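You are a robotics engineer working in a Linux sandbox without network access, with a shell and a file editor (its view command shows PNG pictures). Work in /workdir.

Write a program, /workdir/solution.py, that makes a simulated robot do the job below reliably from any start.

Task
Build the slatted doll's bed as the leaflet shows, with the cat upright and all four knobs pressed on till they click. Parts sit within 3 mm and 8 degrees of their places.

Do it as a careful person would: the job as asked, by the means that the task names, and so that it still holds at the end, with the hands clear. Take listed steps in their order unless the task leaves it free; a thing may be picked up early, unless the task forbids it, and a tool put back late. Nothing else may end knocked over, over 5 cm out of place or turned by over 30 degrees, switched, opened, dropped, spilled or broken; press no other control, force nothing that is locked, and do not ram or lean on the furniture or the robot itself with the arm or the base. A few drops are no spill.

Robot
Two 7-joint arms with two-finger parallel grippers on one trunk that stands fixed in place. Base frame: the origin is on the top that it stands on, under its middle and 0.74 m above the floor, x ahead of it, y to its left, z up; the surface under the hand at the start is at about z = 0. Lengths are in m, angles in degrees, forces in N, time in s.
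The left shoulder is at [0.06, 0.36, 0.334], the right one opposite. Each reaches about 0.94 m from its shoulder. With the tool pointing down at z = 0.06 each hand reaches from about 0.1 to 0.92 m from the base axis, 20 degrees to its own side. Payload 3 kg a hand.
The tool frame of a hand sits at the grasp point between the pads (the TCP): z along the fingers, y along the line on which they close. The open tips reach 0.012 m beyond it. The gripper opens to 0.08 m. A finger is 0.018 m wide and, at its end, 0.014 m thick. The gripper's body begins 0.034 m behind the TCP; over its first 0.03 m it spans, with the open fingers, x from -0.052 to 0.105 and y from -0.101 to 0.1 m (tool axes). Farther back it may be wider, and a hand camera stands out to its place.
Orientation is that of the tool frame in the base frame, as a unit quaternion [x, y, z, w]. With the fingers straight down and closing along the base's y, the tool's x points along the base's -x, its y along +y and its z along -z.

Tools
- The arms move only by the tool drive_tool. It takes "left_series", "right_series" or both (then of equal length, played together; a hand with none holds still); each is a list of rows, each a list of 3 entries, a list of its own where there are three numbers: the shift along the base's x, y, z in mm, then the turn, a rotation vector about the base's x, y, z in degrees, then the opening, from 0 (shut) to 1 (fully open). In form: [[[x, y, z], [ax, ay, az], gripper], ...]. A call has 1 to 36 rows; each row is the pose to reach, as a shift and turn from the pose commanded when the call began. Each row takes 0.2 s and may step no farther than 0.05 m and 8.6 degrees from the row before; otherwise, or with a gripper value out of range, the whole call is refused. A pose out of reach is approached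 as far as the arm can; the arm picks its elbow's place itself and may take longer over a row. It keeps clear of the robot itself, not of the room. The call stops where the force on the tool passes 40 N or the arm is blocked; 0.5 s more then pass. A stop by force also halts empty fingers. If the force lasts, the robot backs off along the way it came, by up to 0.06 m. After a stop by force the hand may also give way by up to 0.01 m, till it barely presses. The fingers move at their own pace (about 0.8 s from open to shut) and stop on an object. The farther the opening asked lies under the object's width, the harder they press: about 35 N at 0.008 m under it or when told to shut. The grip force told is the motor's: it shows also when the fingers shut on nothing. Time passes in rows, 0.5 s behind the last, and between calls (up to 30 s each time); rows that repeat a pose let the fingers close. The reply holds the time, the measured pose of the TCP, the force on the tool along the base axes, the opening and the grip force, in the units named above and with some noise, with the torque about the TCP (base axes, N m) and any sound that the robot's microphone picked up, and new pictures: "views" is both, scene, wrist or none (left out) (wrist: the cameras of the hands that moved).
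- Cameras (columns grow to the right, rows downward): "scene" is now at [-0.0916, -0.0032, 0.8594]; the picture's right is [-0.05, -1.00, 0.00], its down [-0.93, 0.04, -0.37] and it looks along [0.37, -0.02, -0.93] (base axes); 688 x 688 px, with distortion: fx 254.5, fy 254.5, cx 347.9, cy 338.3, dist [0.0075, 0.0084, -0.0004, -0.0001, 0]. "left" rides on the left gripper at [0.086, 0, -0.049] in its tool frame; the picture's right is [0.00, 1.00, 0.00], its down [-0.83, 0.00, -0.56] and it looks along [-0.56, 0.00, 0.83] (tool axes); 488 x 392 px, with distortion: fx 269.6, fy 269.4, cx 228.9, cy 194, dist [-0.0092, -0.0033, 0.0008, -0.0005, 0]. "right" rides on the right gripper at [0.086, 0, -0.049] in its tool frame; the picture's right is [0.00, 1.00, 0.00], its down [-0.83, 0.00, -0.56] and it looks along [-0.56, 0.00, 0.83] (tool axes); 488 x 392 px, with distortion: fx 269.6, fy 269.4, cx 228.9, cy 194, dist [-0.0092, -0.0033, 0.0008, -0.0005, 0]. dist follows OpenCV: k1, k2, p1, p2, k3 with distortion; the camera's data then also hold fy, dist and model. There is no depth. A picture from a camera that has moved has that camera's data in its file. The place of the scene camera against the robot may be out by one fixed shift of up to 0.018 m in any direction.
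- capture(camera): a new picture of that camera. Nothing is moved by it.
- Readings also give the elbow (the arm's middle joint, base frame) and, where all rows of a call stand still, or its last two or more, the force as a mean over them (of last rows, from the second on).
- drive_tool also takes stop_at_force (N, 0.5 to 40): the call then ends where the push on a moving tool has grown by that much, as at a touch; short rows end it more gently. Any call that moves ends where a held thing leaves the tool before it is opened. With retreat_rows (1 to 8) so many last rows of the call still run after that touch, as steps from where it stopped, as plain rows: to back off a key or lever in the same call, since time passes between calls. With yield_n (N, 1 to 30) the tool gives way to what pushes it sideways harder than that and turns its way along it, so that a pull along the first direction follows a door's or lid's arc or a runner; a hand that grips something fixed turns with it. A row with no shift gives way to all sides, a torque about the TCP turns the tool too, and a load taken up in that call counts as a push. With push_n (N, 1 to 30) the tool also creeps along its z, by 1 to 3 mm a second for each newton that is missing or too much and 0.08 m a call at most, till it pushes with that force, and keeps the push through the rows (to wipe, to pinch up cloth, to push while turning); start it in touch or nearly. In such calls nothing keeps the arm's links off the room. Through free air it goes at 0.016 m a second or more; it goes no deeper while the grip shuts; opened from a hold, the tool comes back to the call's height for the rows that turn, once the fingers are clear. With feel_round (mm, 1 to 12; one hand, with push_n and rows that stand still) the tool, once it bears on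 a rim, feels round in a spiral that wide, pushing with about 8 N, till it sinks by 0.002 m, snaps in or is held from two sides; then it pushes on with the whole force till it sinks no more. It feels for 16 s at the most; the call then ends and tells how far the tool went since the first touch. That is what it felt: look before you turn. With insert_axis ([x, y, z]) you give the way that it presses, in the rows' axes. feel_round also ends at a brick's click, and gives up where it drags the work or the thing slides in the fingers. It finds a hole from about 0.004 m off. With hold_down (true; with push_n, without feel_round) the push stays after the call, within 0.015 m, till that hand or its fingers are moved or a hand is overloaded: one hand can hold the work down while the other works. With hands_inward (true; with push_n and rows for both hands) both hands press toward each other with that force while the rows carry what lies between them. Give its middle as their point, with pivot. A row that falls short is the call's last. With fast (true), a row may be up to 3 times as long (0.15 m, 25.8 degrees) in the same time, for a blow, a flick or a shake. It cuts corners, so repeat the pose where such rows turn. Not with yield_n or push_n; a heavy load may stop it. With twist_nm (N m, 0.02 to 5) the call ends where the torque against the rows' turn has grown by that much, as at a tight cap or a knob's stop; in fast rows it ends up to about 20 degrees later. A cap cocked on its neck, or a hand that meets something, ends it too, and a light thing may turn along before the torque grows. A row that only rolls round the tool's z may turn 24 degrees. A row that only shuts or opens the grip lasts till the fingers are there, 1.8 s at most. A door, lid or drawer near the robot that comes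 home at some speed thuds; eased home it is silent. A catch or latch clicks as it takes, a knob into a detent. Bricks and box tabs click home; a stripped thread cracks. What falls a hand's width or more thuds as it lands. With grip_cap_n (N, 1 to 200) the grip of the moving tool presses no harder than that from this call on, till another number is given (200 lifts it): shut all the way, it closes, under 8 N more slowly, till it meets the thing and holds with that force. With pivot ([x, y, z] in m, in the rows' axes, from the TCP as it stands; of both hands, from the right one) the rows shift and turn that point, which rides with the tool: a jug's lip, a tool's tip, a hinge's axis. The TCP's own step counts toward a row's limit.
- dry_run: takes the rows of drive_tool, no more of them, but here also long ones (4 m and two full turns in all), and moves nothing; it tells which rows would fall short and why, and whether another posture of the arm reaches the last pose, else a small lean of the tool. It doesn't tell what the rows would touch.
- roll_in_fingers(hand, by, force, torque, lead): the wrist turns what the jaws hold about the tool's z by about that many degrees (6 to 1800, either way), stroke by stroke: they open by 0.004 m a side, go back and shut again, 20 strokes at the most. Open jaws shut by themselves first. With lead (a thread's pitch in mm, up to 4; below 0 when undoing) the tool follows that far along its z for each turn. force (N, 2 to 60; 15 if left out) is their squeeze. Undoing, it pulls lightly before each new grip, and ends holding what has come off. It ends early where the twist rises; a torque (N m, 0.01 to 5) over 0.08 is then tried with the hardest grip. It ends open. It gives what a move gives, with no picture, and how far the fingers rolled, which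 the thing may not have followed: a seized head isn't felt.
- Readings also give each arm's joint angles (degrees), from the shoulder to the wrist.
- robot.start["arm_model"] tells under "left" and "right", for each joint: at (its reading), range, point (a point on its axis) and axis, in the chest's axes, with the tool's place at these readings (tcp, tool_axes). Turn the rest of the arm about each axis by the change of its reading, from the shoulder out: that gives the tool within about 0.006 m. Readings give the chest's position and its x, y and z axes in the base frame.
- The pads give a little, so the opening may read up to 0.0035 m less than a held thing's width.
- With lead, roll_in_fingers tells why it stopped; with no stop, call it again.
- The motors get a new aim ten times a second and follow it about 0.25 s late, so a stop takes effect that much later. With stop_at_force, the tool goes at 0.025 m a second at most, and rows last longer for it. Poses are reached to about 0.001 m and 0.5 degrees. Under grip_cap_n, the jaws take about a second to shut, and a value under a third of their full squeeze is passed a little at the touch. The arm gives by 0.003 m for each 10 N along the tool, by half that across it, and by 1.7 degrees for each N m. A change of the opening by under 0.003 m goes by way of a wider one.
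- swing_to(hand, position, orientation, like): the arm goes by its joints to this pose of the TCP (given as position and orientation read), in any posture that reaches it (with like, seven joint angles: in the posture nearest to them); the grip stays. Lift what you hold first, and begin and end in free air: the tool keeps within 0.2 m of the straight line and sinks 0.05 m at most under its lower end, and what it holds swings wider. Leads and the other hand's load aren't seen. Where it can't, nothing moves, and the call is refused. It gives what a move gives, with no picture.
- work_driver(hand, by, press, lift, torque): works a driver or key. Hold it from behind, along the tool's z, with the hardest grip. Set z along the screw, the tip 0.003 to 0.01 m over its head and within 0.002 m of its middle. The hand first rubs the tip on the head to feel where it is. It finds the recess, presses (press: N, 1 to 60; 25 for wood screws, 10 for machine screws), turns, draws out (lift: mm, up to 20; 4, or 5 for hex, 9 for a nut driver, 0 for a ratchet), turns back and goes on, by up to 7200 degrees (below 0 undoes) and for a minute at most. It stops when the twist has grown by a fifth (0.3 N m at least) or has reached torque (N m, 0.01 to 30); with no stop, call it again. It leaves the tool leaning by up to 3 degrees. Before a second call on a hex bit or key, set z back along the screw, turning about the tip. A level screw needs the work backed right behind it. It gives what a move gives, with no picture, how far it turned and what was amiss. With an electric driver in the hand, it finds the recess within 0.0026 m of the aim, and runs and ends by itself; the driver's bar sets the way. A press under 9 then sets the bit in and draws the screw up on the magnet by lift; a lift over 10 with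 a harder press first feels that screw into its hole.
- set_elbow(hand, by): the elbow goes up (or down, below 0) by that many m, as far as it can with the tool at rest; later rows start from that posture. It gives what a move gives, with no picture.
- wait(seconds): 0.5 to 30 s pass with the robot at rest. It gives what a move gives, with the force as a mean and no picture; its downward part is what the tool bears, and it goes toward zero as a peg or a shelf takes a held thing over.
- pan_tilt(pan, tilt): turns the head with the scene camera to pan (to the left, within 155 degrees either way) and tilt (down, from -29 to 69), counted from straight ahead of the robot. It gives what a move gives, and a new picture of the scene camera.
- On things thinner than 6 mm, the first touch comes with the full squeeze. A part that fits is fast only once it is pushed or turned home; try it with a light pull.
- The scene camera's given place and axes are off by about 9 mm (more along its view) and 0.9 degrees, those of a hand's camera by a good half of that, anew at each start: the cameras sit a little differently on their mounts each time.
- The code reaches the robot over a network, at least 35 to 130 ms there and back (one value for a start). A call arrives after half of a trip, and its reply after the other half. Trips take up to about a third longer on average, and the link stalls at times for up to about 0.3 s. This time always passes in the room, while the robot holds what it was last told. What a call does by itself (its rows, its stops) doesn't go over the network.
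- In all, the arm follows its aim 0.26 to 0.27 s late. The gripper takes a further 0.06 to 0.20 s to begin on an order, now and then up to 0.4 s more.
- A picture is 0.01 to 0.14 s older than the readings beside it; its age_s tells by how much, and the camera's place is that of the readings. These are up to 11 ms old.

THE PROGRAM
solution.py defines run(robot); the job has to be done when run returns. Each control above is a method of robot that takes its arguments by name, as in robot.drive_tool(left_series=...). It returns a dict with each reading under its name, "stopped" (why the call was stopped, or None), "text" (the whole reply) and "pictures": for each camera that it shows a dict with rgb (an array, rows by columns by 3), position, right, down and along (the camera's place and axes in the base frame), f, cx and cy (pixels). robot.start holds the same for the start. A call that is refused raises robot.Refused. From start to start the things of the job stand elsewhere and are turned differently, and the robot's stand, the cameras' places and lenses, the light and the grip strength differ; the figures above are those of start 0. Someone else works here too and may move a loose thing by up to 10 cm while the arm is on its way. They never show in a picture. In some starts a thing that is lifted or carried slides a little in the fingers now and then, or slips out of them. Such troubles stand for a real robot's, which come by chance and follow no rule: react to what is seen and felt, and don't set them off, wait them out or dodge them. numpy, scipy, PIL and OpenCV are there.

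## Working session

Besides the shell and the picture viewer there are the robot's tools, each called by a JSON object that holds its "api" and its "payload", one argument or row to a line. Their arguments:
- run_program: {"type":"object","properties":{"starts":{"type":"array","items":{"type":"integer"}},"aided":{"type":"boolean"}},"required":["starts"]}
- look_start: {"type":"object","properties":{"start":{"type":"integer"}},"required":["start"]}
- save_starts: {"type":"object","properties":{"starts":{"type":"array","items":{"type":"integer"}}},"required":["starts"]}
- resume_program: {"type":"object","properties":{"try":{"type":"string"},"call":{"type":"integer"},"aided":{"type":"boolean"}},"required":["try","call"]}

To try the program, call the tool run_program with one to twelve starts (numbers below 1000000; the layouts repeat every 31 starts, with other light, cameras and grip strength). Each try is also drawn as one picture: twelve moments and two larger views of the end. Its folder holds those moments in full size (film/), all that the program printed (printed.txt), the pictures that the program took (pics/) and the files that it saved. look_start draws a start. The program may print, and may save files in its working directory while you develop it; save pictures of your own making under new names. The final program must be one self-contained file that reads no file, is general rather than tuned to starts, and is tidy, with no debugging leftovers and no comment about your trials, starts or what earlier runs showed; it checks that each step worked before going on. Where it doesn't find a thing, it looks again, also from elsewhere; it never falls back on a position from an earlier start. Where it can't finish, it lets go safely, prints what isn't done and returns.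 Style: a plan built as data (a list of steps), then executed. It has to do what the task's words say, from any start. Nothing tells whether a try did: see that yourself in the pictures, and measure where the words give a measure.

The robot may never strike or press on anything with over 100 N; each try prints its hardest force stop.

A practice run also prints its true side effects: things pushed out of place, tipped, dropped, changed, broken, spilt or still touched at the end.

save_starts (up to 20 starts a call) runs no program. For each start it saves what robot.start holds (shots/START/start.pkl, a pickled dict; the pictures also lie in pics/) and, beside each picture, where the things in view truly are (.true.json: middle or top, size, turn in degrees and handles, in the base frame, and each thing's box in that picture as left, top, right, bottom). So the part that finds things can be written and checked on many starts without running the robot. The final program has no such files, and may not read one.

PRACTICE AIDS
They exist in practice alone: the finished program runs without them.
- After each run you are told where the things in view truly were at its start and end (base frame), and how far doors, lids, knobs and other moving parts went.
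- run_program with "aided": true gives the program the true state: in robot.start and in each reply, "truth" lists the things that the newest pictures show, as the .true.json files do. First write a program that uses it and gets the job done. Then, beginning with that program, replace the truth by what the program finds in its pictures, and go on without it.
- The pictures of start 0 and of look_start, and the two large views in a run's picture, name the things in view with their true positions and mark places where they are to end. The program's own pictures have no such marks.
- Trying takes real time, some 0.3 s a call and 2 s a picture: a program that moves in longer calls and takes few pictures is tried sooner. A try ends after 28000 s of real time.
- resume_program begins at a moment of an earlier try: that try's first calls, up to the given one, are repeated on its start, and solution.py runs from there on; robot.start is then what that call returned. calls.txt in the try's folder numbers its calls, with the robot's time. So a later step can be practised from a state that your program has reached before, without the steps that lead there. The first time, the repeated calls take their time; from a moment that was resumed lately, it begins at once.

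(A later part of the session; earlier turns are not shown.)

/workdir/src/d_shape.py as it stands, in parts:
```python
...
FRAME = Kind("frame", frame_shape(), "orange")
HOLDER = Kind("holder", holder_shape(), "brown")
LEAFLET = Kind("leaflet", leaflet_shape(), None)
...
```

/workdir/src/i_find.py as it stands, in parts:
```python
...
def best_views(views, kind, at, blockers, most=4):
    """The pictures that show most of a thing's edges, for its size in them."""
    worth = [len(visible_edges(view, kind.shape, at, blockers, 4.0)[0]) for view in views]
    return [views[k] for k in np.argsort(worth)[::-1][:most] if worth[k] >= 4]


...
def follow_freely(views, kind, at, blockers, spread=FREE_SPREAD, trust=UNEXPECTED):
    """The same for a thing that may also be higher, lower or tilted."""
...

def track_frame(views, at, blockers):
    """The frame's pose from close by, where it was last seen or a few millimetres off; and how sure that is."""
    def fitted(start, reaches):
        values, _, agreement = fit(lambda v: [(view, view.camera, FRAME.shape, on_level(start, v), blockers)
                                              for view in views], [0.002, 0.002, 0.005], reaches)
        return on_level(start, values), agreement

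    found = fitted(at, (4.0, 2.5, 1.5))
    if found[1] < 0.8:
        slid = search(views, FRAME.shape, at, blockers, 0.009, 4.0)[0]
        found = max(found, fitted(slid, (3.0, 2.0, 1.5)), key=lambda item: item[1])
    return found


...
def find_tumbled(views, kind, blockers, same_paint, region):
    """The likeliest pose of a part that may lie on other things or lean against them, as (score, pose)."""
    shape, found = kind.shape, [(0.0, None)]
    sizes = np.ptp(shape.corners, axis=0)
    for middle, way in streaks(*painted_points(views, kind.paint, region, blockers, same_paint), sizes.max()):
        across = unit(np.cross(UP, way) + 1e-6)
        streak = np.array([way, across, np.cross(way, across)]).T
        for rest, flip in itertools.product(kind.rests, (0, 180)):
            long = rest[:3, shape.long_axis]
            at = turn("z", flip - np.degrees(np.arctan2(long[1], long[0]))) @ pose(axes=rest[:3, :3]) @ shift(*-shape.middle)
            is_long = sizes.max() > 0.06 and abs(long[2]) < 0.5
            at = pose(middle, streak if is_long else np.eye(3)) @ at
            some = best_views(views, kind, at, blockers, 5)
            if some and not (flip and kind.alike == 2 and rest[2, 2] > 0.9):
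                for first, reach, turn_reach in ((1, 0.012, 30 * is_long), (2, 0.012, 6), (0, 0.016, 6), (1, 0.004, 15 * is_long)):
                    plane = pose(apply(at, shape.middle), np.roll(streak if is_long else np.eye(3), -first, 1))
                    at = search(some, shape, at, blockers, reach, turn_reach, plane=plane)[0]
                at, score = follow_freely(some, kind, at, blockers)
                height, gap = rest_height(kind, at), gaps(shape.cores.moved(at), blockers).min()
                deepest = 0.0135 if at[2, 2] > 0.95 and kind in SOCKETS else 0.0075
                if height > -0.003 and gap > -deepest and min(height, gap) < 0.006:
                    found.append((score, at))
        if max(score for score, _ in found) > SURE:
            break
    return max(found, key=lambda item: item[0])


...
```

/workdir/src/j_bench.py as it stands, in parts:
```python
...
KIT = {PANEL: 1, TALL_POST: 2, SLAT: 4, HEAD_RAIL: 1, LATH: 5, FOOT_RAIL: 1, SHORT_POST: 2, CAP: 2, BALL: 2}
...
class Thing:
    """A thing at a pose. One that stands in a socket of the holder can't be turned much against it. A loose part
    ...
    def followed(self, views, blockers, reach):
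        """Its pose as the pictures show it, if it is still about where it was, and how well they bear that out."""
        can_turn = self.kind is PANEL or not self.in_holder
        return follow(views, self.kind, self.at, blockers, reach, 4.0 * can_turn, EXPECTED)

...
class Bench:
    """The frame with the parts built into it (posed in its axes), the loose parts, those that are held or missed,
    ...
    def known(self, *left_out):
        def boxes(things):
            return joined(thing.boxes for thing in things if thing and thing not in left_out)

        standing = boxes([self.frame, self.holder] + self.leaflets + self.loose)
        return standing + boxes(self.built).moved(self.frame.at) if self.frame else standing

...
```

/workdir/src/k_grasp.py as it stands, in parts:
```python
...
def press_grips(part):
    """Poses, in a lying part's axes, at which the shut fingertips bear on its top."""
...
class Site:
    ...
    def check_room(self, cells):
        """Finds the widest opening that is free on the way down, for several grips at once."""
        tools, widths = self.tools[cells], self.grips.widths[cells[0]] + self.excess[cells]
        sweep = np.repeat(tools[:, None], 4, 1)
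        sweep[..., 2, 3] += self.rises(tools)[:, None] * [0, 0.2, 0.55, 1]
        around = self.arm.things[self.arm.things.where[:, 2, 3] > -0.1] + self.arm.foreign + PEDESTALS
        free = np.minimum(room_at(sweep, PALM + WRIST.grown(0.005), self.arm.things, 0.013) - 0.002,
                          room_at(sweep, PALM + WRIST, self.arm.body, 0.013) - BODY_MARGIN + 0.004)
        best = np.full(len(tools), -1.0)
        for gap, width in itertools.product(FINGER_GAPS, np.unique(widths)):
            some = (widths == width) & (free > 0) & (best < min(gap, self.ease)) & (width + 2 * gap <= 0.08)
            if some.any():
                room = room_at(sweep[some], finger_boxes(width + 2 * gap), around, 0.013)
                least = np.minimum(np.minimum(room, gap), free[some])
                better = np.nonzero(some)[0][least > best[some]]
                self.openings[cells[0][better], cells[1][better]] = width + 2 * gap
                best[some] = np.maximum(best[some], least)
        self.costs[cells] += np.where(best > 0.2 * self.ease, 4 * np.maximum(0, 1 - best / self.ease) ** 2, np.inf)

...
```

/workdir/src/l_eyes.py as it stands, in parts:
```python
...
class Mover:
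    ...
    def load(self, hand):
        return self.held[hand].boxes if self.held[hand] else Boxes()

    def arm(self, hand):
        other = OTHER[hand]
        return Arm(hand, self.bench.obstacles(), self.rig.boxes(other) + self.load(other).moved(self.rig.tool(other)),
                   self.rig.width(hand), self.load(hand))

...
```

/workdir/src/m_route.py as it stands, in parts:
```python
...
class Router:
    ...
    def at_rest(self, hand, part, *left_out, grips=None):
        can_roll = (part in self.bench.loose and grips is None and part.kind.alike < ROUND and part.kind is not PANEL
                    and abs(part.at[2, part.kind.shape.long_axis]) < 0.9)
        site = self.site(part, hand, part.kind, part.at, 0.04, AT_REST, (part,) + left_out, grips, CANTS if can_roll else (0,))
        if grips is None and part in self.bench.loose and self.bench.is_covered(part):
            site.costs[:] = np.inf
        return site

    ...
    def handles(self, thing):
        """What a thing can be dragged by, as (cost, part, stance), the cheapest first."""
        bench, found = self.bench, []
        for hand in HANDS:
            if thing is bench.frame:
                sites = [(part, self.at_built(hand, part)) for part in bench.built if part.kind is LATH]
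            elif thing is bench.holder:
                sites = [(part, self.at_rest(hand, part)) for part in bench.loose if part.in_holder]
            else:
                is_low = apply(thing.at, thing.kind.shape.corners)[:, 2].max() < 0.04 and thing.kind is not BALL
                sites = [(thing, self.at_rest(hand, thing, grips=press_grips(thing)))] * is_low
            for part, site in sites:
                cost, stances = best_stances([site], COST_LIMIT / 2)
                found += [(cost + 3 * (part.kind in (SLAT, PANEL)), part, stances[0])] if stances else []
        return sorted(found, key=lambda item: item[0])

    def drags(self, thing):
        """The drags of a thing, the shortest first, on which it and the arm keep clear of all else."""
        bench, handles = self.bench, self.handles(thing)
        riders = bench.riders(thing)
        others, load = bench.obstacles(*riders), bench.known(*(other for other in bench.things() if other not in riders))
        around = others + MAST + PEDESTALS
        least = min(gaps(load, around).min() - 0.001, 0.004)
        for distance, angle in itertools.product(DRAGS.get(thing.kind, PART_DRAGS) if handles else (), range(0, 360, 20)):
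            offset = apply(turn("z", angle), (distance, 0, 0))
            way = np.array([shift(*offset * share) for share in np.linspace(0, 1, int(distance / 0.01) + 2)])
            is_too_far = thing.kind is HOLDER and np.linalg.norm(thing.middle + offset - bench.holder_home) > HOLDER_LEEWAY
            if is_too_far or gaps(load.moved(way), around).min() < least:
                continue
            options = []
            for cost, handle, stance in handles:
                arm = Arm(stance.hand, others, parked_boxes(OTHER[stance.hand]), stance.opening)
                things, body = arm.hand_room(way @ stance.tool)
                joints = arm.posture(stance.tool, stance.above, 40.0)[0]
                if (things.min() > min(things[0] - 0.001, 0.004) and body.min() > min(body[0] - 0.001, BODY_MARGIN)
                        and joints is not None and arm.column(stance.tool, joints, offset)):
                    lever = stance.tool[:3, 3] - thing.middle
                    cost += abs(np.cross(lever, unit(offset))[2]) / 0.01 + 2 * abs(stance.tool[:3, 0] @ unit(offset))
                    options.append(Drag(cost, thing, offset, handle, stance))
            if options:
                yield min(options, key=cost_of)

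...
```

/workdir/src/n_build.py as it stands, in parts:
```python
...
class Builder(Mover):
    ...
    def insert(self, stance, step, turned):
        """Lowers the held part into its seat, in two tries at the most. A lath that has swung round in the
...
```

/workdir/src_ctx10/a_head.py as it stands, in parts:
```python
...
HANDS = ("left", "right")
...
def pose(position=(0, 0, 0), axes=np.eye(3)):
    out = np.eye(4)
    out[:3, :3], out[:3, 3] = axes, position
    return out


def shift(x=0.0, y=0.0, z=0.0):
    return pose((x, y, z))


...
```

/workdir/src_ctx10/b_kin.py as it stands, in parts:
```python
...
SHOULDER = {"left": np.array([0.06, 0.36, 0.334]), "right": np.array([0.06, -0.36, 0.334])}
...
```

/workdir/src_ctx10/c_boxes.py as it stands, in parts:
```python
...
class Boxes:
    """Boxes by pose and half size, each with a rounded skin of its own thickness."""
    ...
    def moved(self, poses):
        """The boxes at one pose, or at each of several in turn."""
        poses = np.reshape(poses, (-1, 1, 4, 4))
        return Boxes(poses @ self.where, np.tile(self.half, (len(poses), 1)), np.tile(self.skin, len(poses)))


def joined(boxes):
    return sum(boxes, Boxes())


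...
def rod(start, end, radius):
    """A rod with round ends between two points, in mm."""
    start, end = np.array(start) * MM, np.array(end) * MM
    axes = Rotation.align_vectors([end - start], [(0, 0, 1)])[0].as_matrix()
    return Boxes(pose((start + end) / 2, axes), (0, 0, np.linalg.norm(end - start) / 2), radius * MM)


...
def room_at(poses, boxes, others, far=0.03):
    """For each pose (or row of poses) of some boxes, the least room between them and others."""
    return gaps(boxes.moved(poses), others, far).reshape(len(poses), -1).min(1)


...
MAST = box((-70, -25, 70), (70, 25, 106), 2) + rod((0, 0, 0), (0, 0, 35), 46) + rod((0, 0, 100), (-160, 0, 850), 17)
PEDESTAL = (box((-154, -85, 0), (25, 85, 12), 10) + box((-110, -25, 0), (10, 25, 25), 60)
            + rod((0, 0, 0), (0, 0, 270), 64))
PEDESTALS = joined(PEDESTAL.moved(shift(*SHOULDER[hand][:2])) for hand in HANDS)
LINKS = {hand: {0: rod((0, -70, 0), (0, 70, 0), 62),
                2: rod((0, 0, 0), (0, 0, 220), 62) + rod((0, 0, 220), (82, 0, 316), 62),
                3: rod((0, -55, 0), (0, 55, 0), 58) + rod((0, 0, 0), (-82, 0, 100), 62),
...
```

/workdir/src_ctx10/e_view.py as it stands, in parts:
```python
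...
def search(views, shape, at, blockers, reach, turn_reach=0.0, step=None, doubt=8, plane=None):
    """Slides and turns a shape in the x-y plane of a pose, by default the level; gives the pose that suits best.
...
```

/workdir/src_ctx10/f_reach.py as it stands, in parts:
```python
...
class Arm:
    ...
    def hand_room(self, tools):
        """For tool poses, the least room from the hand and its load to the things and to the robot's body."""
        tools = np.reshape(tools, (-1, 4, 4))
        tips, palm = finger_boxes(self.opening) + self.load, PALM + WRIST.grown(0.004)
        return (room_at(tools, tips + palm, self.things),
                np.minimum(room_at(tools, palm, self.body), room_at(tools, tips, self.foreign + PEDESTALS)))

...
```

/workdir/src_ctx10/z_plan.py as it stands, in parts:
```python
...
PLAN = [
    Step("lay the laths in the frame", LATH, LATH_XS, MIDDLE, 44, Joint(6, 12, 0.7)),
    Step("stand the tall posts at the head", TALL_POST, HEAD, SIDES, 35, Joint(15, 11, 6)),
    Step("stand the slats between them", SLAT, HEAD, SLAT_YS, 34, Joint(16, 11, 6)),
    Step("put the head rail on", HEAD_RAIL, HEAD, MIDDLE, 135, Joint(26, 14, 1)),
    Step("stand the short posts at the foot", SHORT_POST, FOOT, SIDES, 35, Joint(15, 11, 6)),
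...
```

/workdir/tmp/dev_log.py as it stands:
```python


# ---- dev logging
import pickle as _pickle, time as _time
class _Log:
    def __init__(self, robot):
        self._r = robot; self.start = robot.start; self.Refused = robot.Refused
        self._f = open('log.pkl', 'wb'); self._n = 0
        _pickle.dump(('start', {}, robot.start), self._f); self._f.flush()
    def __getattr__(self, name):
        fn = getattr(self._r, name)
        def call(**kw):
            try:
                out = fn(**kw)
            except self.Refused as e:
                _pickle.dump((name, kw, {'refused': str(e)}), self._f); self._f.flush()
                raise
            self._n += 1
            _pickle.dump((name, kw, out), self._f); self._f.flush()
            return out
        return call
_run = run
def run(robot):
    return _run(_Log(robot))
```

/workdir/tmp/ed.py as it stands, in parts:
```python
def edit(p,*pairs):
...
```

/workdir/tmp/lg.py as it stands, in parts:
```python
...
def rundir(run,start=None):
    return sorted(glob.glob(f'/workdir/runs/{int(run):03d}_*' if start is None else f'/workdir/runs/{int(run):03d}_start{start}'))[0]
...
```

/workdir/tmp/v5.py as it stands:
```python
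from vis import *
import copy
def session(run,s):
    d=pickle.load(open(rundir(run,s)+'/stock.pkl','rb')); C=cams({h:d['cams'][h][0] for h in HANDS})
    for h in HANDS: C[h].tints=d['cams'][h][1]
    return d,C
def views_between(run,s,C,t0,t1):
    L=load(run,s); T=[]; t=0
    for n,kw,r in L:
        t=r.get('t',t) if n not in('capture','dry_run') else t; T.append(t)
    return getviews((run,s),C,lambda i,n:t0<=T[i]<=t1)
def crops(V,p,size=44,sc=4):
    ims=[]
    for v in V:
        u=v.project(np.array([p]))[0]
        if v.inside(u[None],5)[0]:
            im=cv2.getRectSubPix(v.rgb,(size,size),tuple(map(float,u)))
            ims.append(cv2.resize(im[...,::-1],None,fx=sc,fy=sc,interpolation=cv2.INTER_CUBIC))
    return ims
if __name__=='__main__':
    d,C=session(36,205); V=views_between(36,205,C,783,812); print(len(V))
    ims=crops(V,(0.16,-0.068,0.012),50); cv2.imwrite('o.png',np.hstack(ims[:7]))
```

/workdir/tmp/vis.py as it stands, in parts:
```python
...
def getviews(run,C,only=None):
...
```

View /workdir/tmp/o.png

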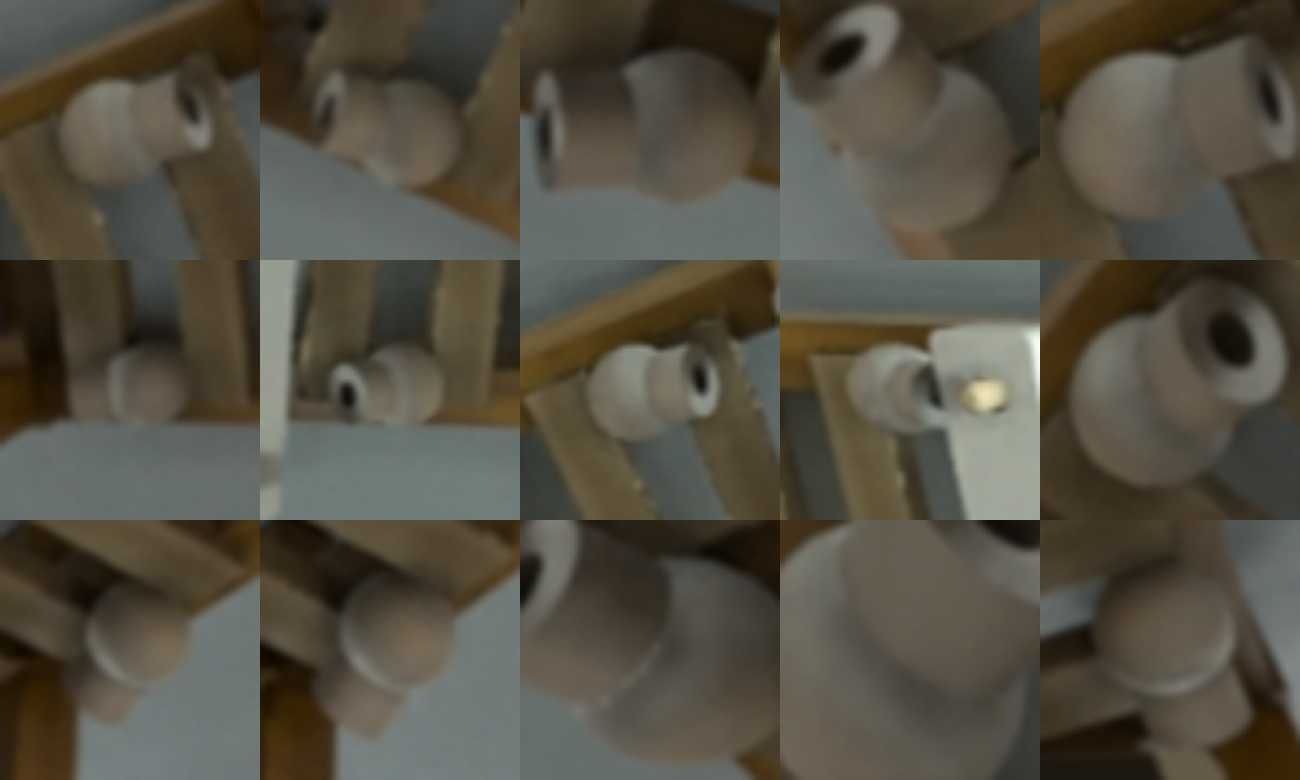

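```bash
cd /workdir; rm -rf src_ctx3 src_ctx9; cp -r src src_ctx11; python - <<'E'
import sys; sys.path.insert(0,'tmp'); from ed import edit
edit('c_boxes.py',('''PEDESTALS = joined(PEDESTAL.moved(shift(*SHOULDER[hand][:2])) for hand in HANDS)
''','''PEDESTALS = joined(PEDESTAL.moved(shift(*SHOULDER[hand][:2])) for hand in HANDS)
BULGES = joined(rod((0, 0, 80), (0, 0, 140), 103).moved(shift(*SHOULDER[hand][:2])) for hand in HANDS)
'''))
edit('f_reach.py',('room_at(tools, tips, self.foreign + PEDESTALS)','room_at(tools, tips, self.foreign + PEDESTALS + BULGES)'))
edit('k_grasp.py',('+ self.arm.foreign + PEDESTALS\n','+ self.arm.foreign + PEDESTALS + BULGES\n'))
edit('m_route.py',('around = others + MAST + PEDESTALS\n','around = others + MAST + PEDESTALS + BULGES\n'),
('''                sites = [(thing, self.at_rest(hand, thing, grips=press_grips(thing)))] * is_low
''','''                sites = [(thing, self.at_rest(hand, thing, grips=press_grips(thing)))] if is_low else []
'''))
edit('i_find.py',('''def track_frame(''','''def follow_leaning(views, kind, at, blockers):
    """The same for a part that leans in a socket."""
    views = best_views(views, kind, at, blockers, 5)
    for first in (2, 1, 2) if views else ():
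        plane = at @ pose((0, 0, 0.006), np.roll(np.eye(3), -first, 1))
        at = search(views, kind.shape, at, blockers, 0.002, 14.0, 0.001, plane=plane)[0]
    return follow_freely(views, kind, at, blockers) if views else (at, 0.0)


def track_frame('''),
('''                for first, reach, turn_reach in ((1, 0.012, 30 * is_long), (2, 0.012, 6), (0, 0.016, 6), (1, 0.004, 15 * is_long)):
''','''                turns = (30, 6, 6, 15) if is_long else (0, 6, 90, 0)
                for first, reach, turn_reach in zip((1, 2, 0, 1), (0.012, 0.012, 0.016, 0.004), turns):
'''))
E
sed -n 1,82p src/c_boxes.py; cd tmp; cat > p6.py <<'E'
from v5 import *
import time
exec(open('/workdir/src/z_plan.py').read())
K={k.name:k for k in KIT}
def benchat(run,s,t=None):
    fs=sorted(glob.glob(rundir(run,s)+'/bench*.pkl')); f=[f for f in fs if t is None or int(f[-8:-4])<=t][-1]
    d=pickle.load(open(f,'rb')); B=Bench(); B.frame=Thing(FRAME,d['frame']); B.holder=Thing(HOLDER,d['holder']); B.holder_home=d['home']
    B.leaflets=[Thing(LEAFLET,a) for a in d['leaflets']]; B.loose=[Thing(K[n],a,h) for n,a,h in d['loose']]; B.clutter=Boxes(*d['clutter']); B.foreign=Boxes(*d['foreign'])
    seats=[x for st in PLAN for x in st.seats]
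    B.built=[Thing(K[n],[x for x in seats if np.allclose(x,a)][0]) for n,a in d['built']]
    return B,PLAN[d['step']]
np.set_printoptions(precision=3,suppress=True,linewidth=200)
if __name__=='__main__':
  d,C=session(37,15823); getviews((37,15823),C,lambda i,n:i<60)
  B,step=benchat(37,15823,560)
  for t0,t1 in ((404,424),(572,591),(598,621),(716,736),(748,773)):
    V=views_between(37,15823,C,t0,t1)
    for p in B.loose:
      if p.in_holder:
        t=time.time(); a,s1=p.followed(V,B.known(p),.004); b,s2=follow_leaning(V,p.kind,p.at,B.known(p))
        print(t0,len(V),p.kind.name,p.middle,'%.2f %.2f'%(s1,s2),np.degrees(b[2,:2]).round(1),((b-p.at)[:3,3]*1e3).round(1),round(time.time()-t,1))
E
python p6.py
```

```text
# ---------------------------------------------------------------- boxes: what takes up room and hides things

class Boxes:
    """Boxes by pose and half size, each with a rounded skin of its own thickness."""

    def __init__(self, where=(), half=(), skin=0.0):
        self.where = np.reshape(np.asarray(where, float), (-1, 4, 4))
        self.half = np.reshape(np.asarray(half, float), (-1, 3))
        self.skin = np.zeros(len(self.half)) + skin

    def __len__(self):
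        return len(self.half)

    def __getitem__(self, index):
        return Boxes(self.where[index], self.half[index], self.skin[index])

    def __add__(self, other):
        return Boxes(np.concatenate([self.where, other.where]), np.concatenate([self.half, other.half]),
                     np.concatenate([self.skin, other.skin]))

    def grown(self, by):
        return Boxes(self.where, self.half, self.skin + by)

    def moved(self, poses):
        """The boxes at one pose, or at each of several in turn."""
        poses = np.reshape(poses, (-1, 1, 4, 4))
        return Boxes(poses @ self.where, np.tile(self.half, (len(poses), 1)), np.tile(self.skin, len(poses)))


def joined(boxes):
    return sum(boxes, Boxes())


def box(low, high, skin=0.0):
    """A box between two corners, in mm."""
    corners = np.array([low, high]) * MM
    return Boxes(shift(*corners.mean(0)), np.abs(corners[1] - corners[0]) / 2, skin * MM)


def rod(start, end, radius):
    """A rod with round ends between two points, in mm."""
    start, end = np.array(start) * MM, np.array(end) * MM
    axes = Rotation.align_vectors([end - start], [(0, 0, 1)])[0].as_matrix()
    return Boxes(pose((start + end) / 2, axes), (0, 0, np.linalg.norm(end - start) / 2), radius * MM)


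def nearest_within(where, half, points):
    own = np.einsum("...ji,...j->...i", where[..., :3, :3], points - where[..., :3, 3])
    return where[..., :3, 3] + np.einsum("...ij,...j->...i", where[..., :3, :3], np.clip(own, -half, half))


def gaps(one, two, far=0.03):
    """For each of the first boxes, the room between it and the second ones: below 0 where they meet."""
    out = np.full(len(one), far)
    if not len(one) or not len(two):
        return out
    middles = one.where[:, :3, 3]
    own = (middles - two.where[:, None, :3, 3]) @ two.where[:, :3, :3]
    rough = np.linalg.norm(np.maximum(np.abs(own) - two.half[:, None], 0), axis=2) - two.skin[:, None]
    j, i = np.nonzero(rough - np.linalg.norm(one.half, axis=1) - one.skin < far)
    a, b = one[i], two[j]
    on_b = b.where[:, :3, 3]
    for _ in range(3):
        on_a = nearest_within(a.where, a.half, on_b)
        on_b = nearest_within(b.where, b.half, on_a)
    axes_a, axes_b = a.where[:, :3, :3].transpose(0, 2, 1), b.where[:, :3, :3].transpose(0, 2, 1)
    crossed = np.cross(axes_a[:, :, None], axes_b[:, None]).reshape(-1, 9, 3)
    ways = np.concatenate([axes_a, axes_b, crossed, (on_b - on_a)[:, None]], 1)
    lengths = np.linalg.norm(ways, axis=2)
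    room = (np.abs(ways @ (b.where[:, :3, 3:] - a.where[:, :3, 3:]))
            - np.abs(ways @ a.where[:, :3, :3]) @ a.half[:, :, None]
            - np.abs(ways @ b.where[:, :3, :3]) @ b.half[:, :, None])[..., 0]
    room = np.where(lengths > 1e-6, room / np.maximum(lengths, 1e-6), -1).max(1)
    np.minimum.at(out, i, room - a.skin - b.skin)
    return out


def room_at(poses, boxes, others, far=0.03):
    """For each pose (or row of poses) of some boxes, the least room between them and others."""
    return gaps(boxes.moved(poses), others, far).reshape(len(poses), -1).min(1)
404 5 slat [0.325 0.27  0.06 ] 0.76 0.84 [0.1 0.1] [ 0.  -0.1 -3. ] 0.7
404 5 slat [0.325 0.219 0.06 ] 0.73 0.79 [-0.8  0.3] [ 0.4  0.7 -2.3] 0.7
404 5 slat [0.325 0.114 0.06 ] 0.24 0.73 [-8.1  9.5] [1.9 0.7 0.8] 0.6
404 5 panel [0.264 0.194 0.04 ] 0.68 0.88 [ 0.6 -0.1] [-0.2  0.5 -2.4] 0.8
572 5 slat [0.325 0.27  0.06 ] 0.70 0.75 [-0.4  0. ] [ 0.1  0.7 -2.8] 0.6
572 5 slat [0.325 0.219 0.06 ] 0.73 0.79 [-0.   0.2] [ 0.4 -0.6 -2.2] 0.7
572 5 slat [0.325 0.114 0.06 ] 0.18 0.78 [-8.2  8.5] [ 1.4  1.1 -0.3] 0.7
572 5 panel [0.264 0.194 0.04 ] 0.78 0.91 [ 0.1 -0.2] [-0.8  1.1 -2.4] 0.5
598 6 slat [0.325 0.27  0.06 ] 0.66 0.75 [-0.1  0. ] [-0.  -0.1 -1.8] 0.8
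598 6 slat [0.325 0.219 0.06 ] 0.69 0.78 [-0.1  0.5] [ 0.8 -0.6 -2.1] 0.8
598 6 slat [0.325 0.114 0.06 ] 0.32 0.31 [2.4 0. ] [-2.  -3.4  1.2] 0.7
598 6 panel [0.264 0.194 0.04 ] 0.66 0.88 [-0.1 -0.1] [-1.1  1.1 -2.5] 0.6
716 6 slat [0.325 0.27  0.06 ] 0.03 0.03 [-12.   12.8] [1.2 0.2 4.4] 0.9
716 6 slat [0.325 0.219 0.06 ] 0.05 0.05 [12.1 15.4] [ 0.5 -2.2 -2. ] 0.7
716 6 slat [0.325 0.114 0.06 ] 0.27 0.81 [-8.3  8.6] [ 1.6  1.3 -0.2] 0.8
716 6 panel [0.264 0.194 0.04 ] 0.69 0.77 [0.2 0.4] [-0.9  1.6 -2.1] 0.7
748 6 slat [0.325 0.27  0.06 ] 0.05 0.03 [-5.6  2.4] [0.1 3.6 2.1] 0.8
748 6 slat [0.325 0.219 0.06 ] 0.05 0.04 [ 9.6 -0.4] [-0.1 -0.9 -4. ] 0.7
748 6 slat [0.325 0.114 0.06 ] 0.19 0.80 [-8.1  8.7] [ 1.8  0.9 -0.1] 0.7
748 6 panel [0.264 0.194 0.04 ] 0.80 0.94 [-0.1 -0.5] [-1.   0.4 -2.7] 0.6
```

```bash
cd /workdir && ls && wc -l src/* && cat build.sh
```

```text
__pycache__
build.sh
old
pics
runs
shots
solution.py
src
src_ctx10
src_ctx11
start0
tmp
    95 src/a_head.py
    73 src/b_kin.py
   139 src/c_boxes.py
   198 src/d_shape.py
   207 src/e_view.py
   137 src/f_reach.py
   136 src/g_rig.py
    52 src/h_calibrate.py
   287 src/i_find.py
   209 src/j_bench.py
   187 src/k_grasp.py
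   154 src/l_eyes.py
    55 src/m_meet.py
   290 src/m_route.py
   440 src/n_build.py
    40 src/z_plan.py
  2699 total
#!/bin/bash
# usage: build.sh exp FILE | dev [FILE] | final
cd /workdir
case $1 in
 exp) cat src/[a-y]_*.py $2 tmp/dev_log.py > solution.py;;
 dev) cat src/[a-z]_*.py $2 tmp/dev_log.py > solution.py;;
 final) cat src/[a-z]_*.py | grep -v '#DEV$' > solution.py;;
esac
python -m py_compile solution.py && wc -l solution.py
```

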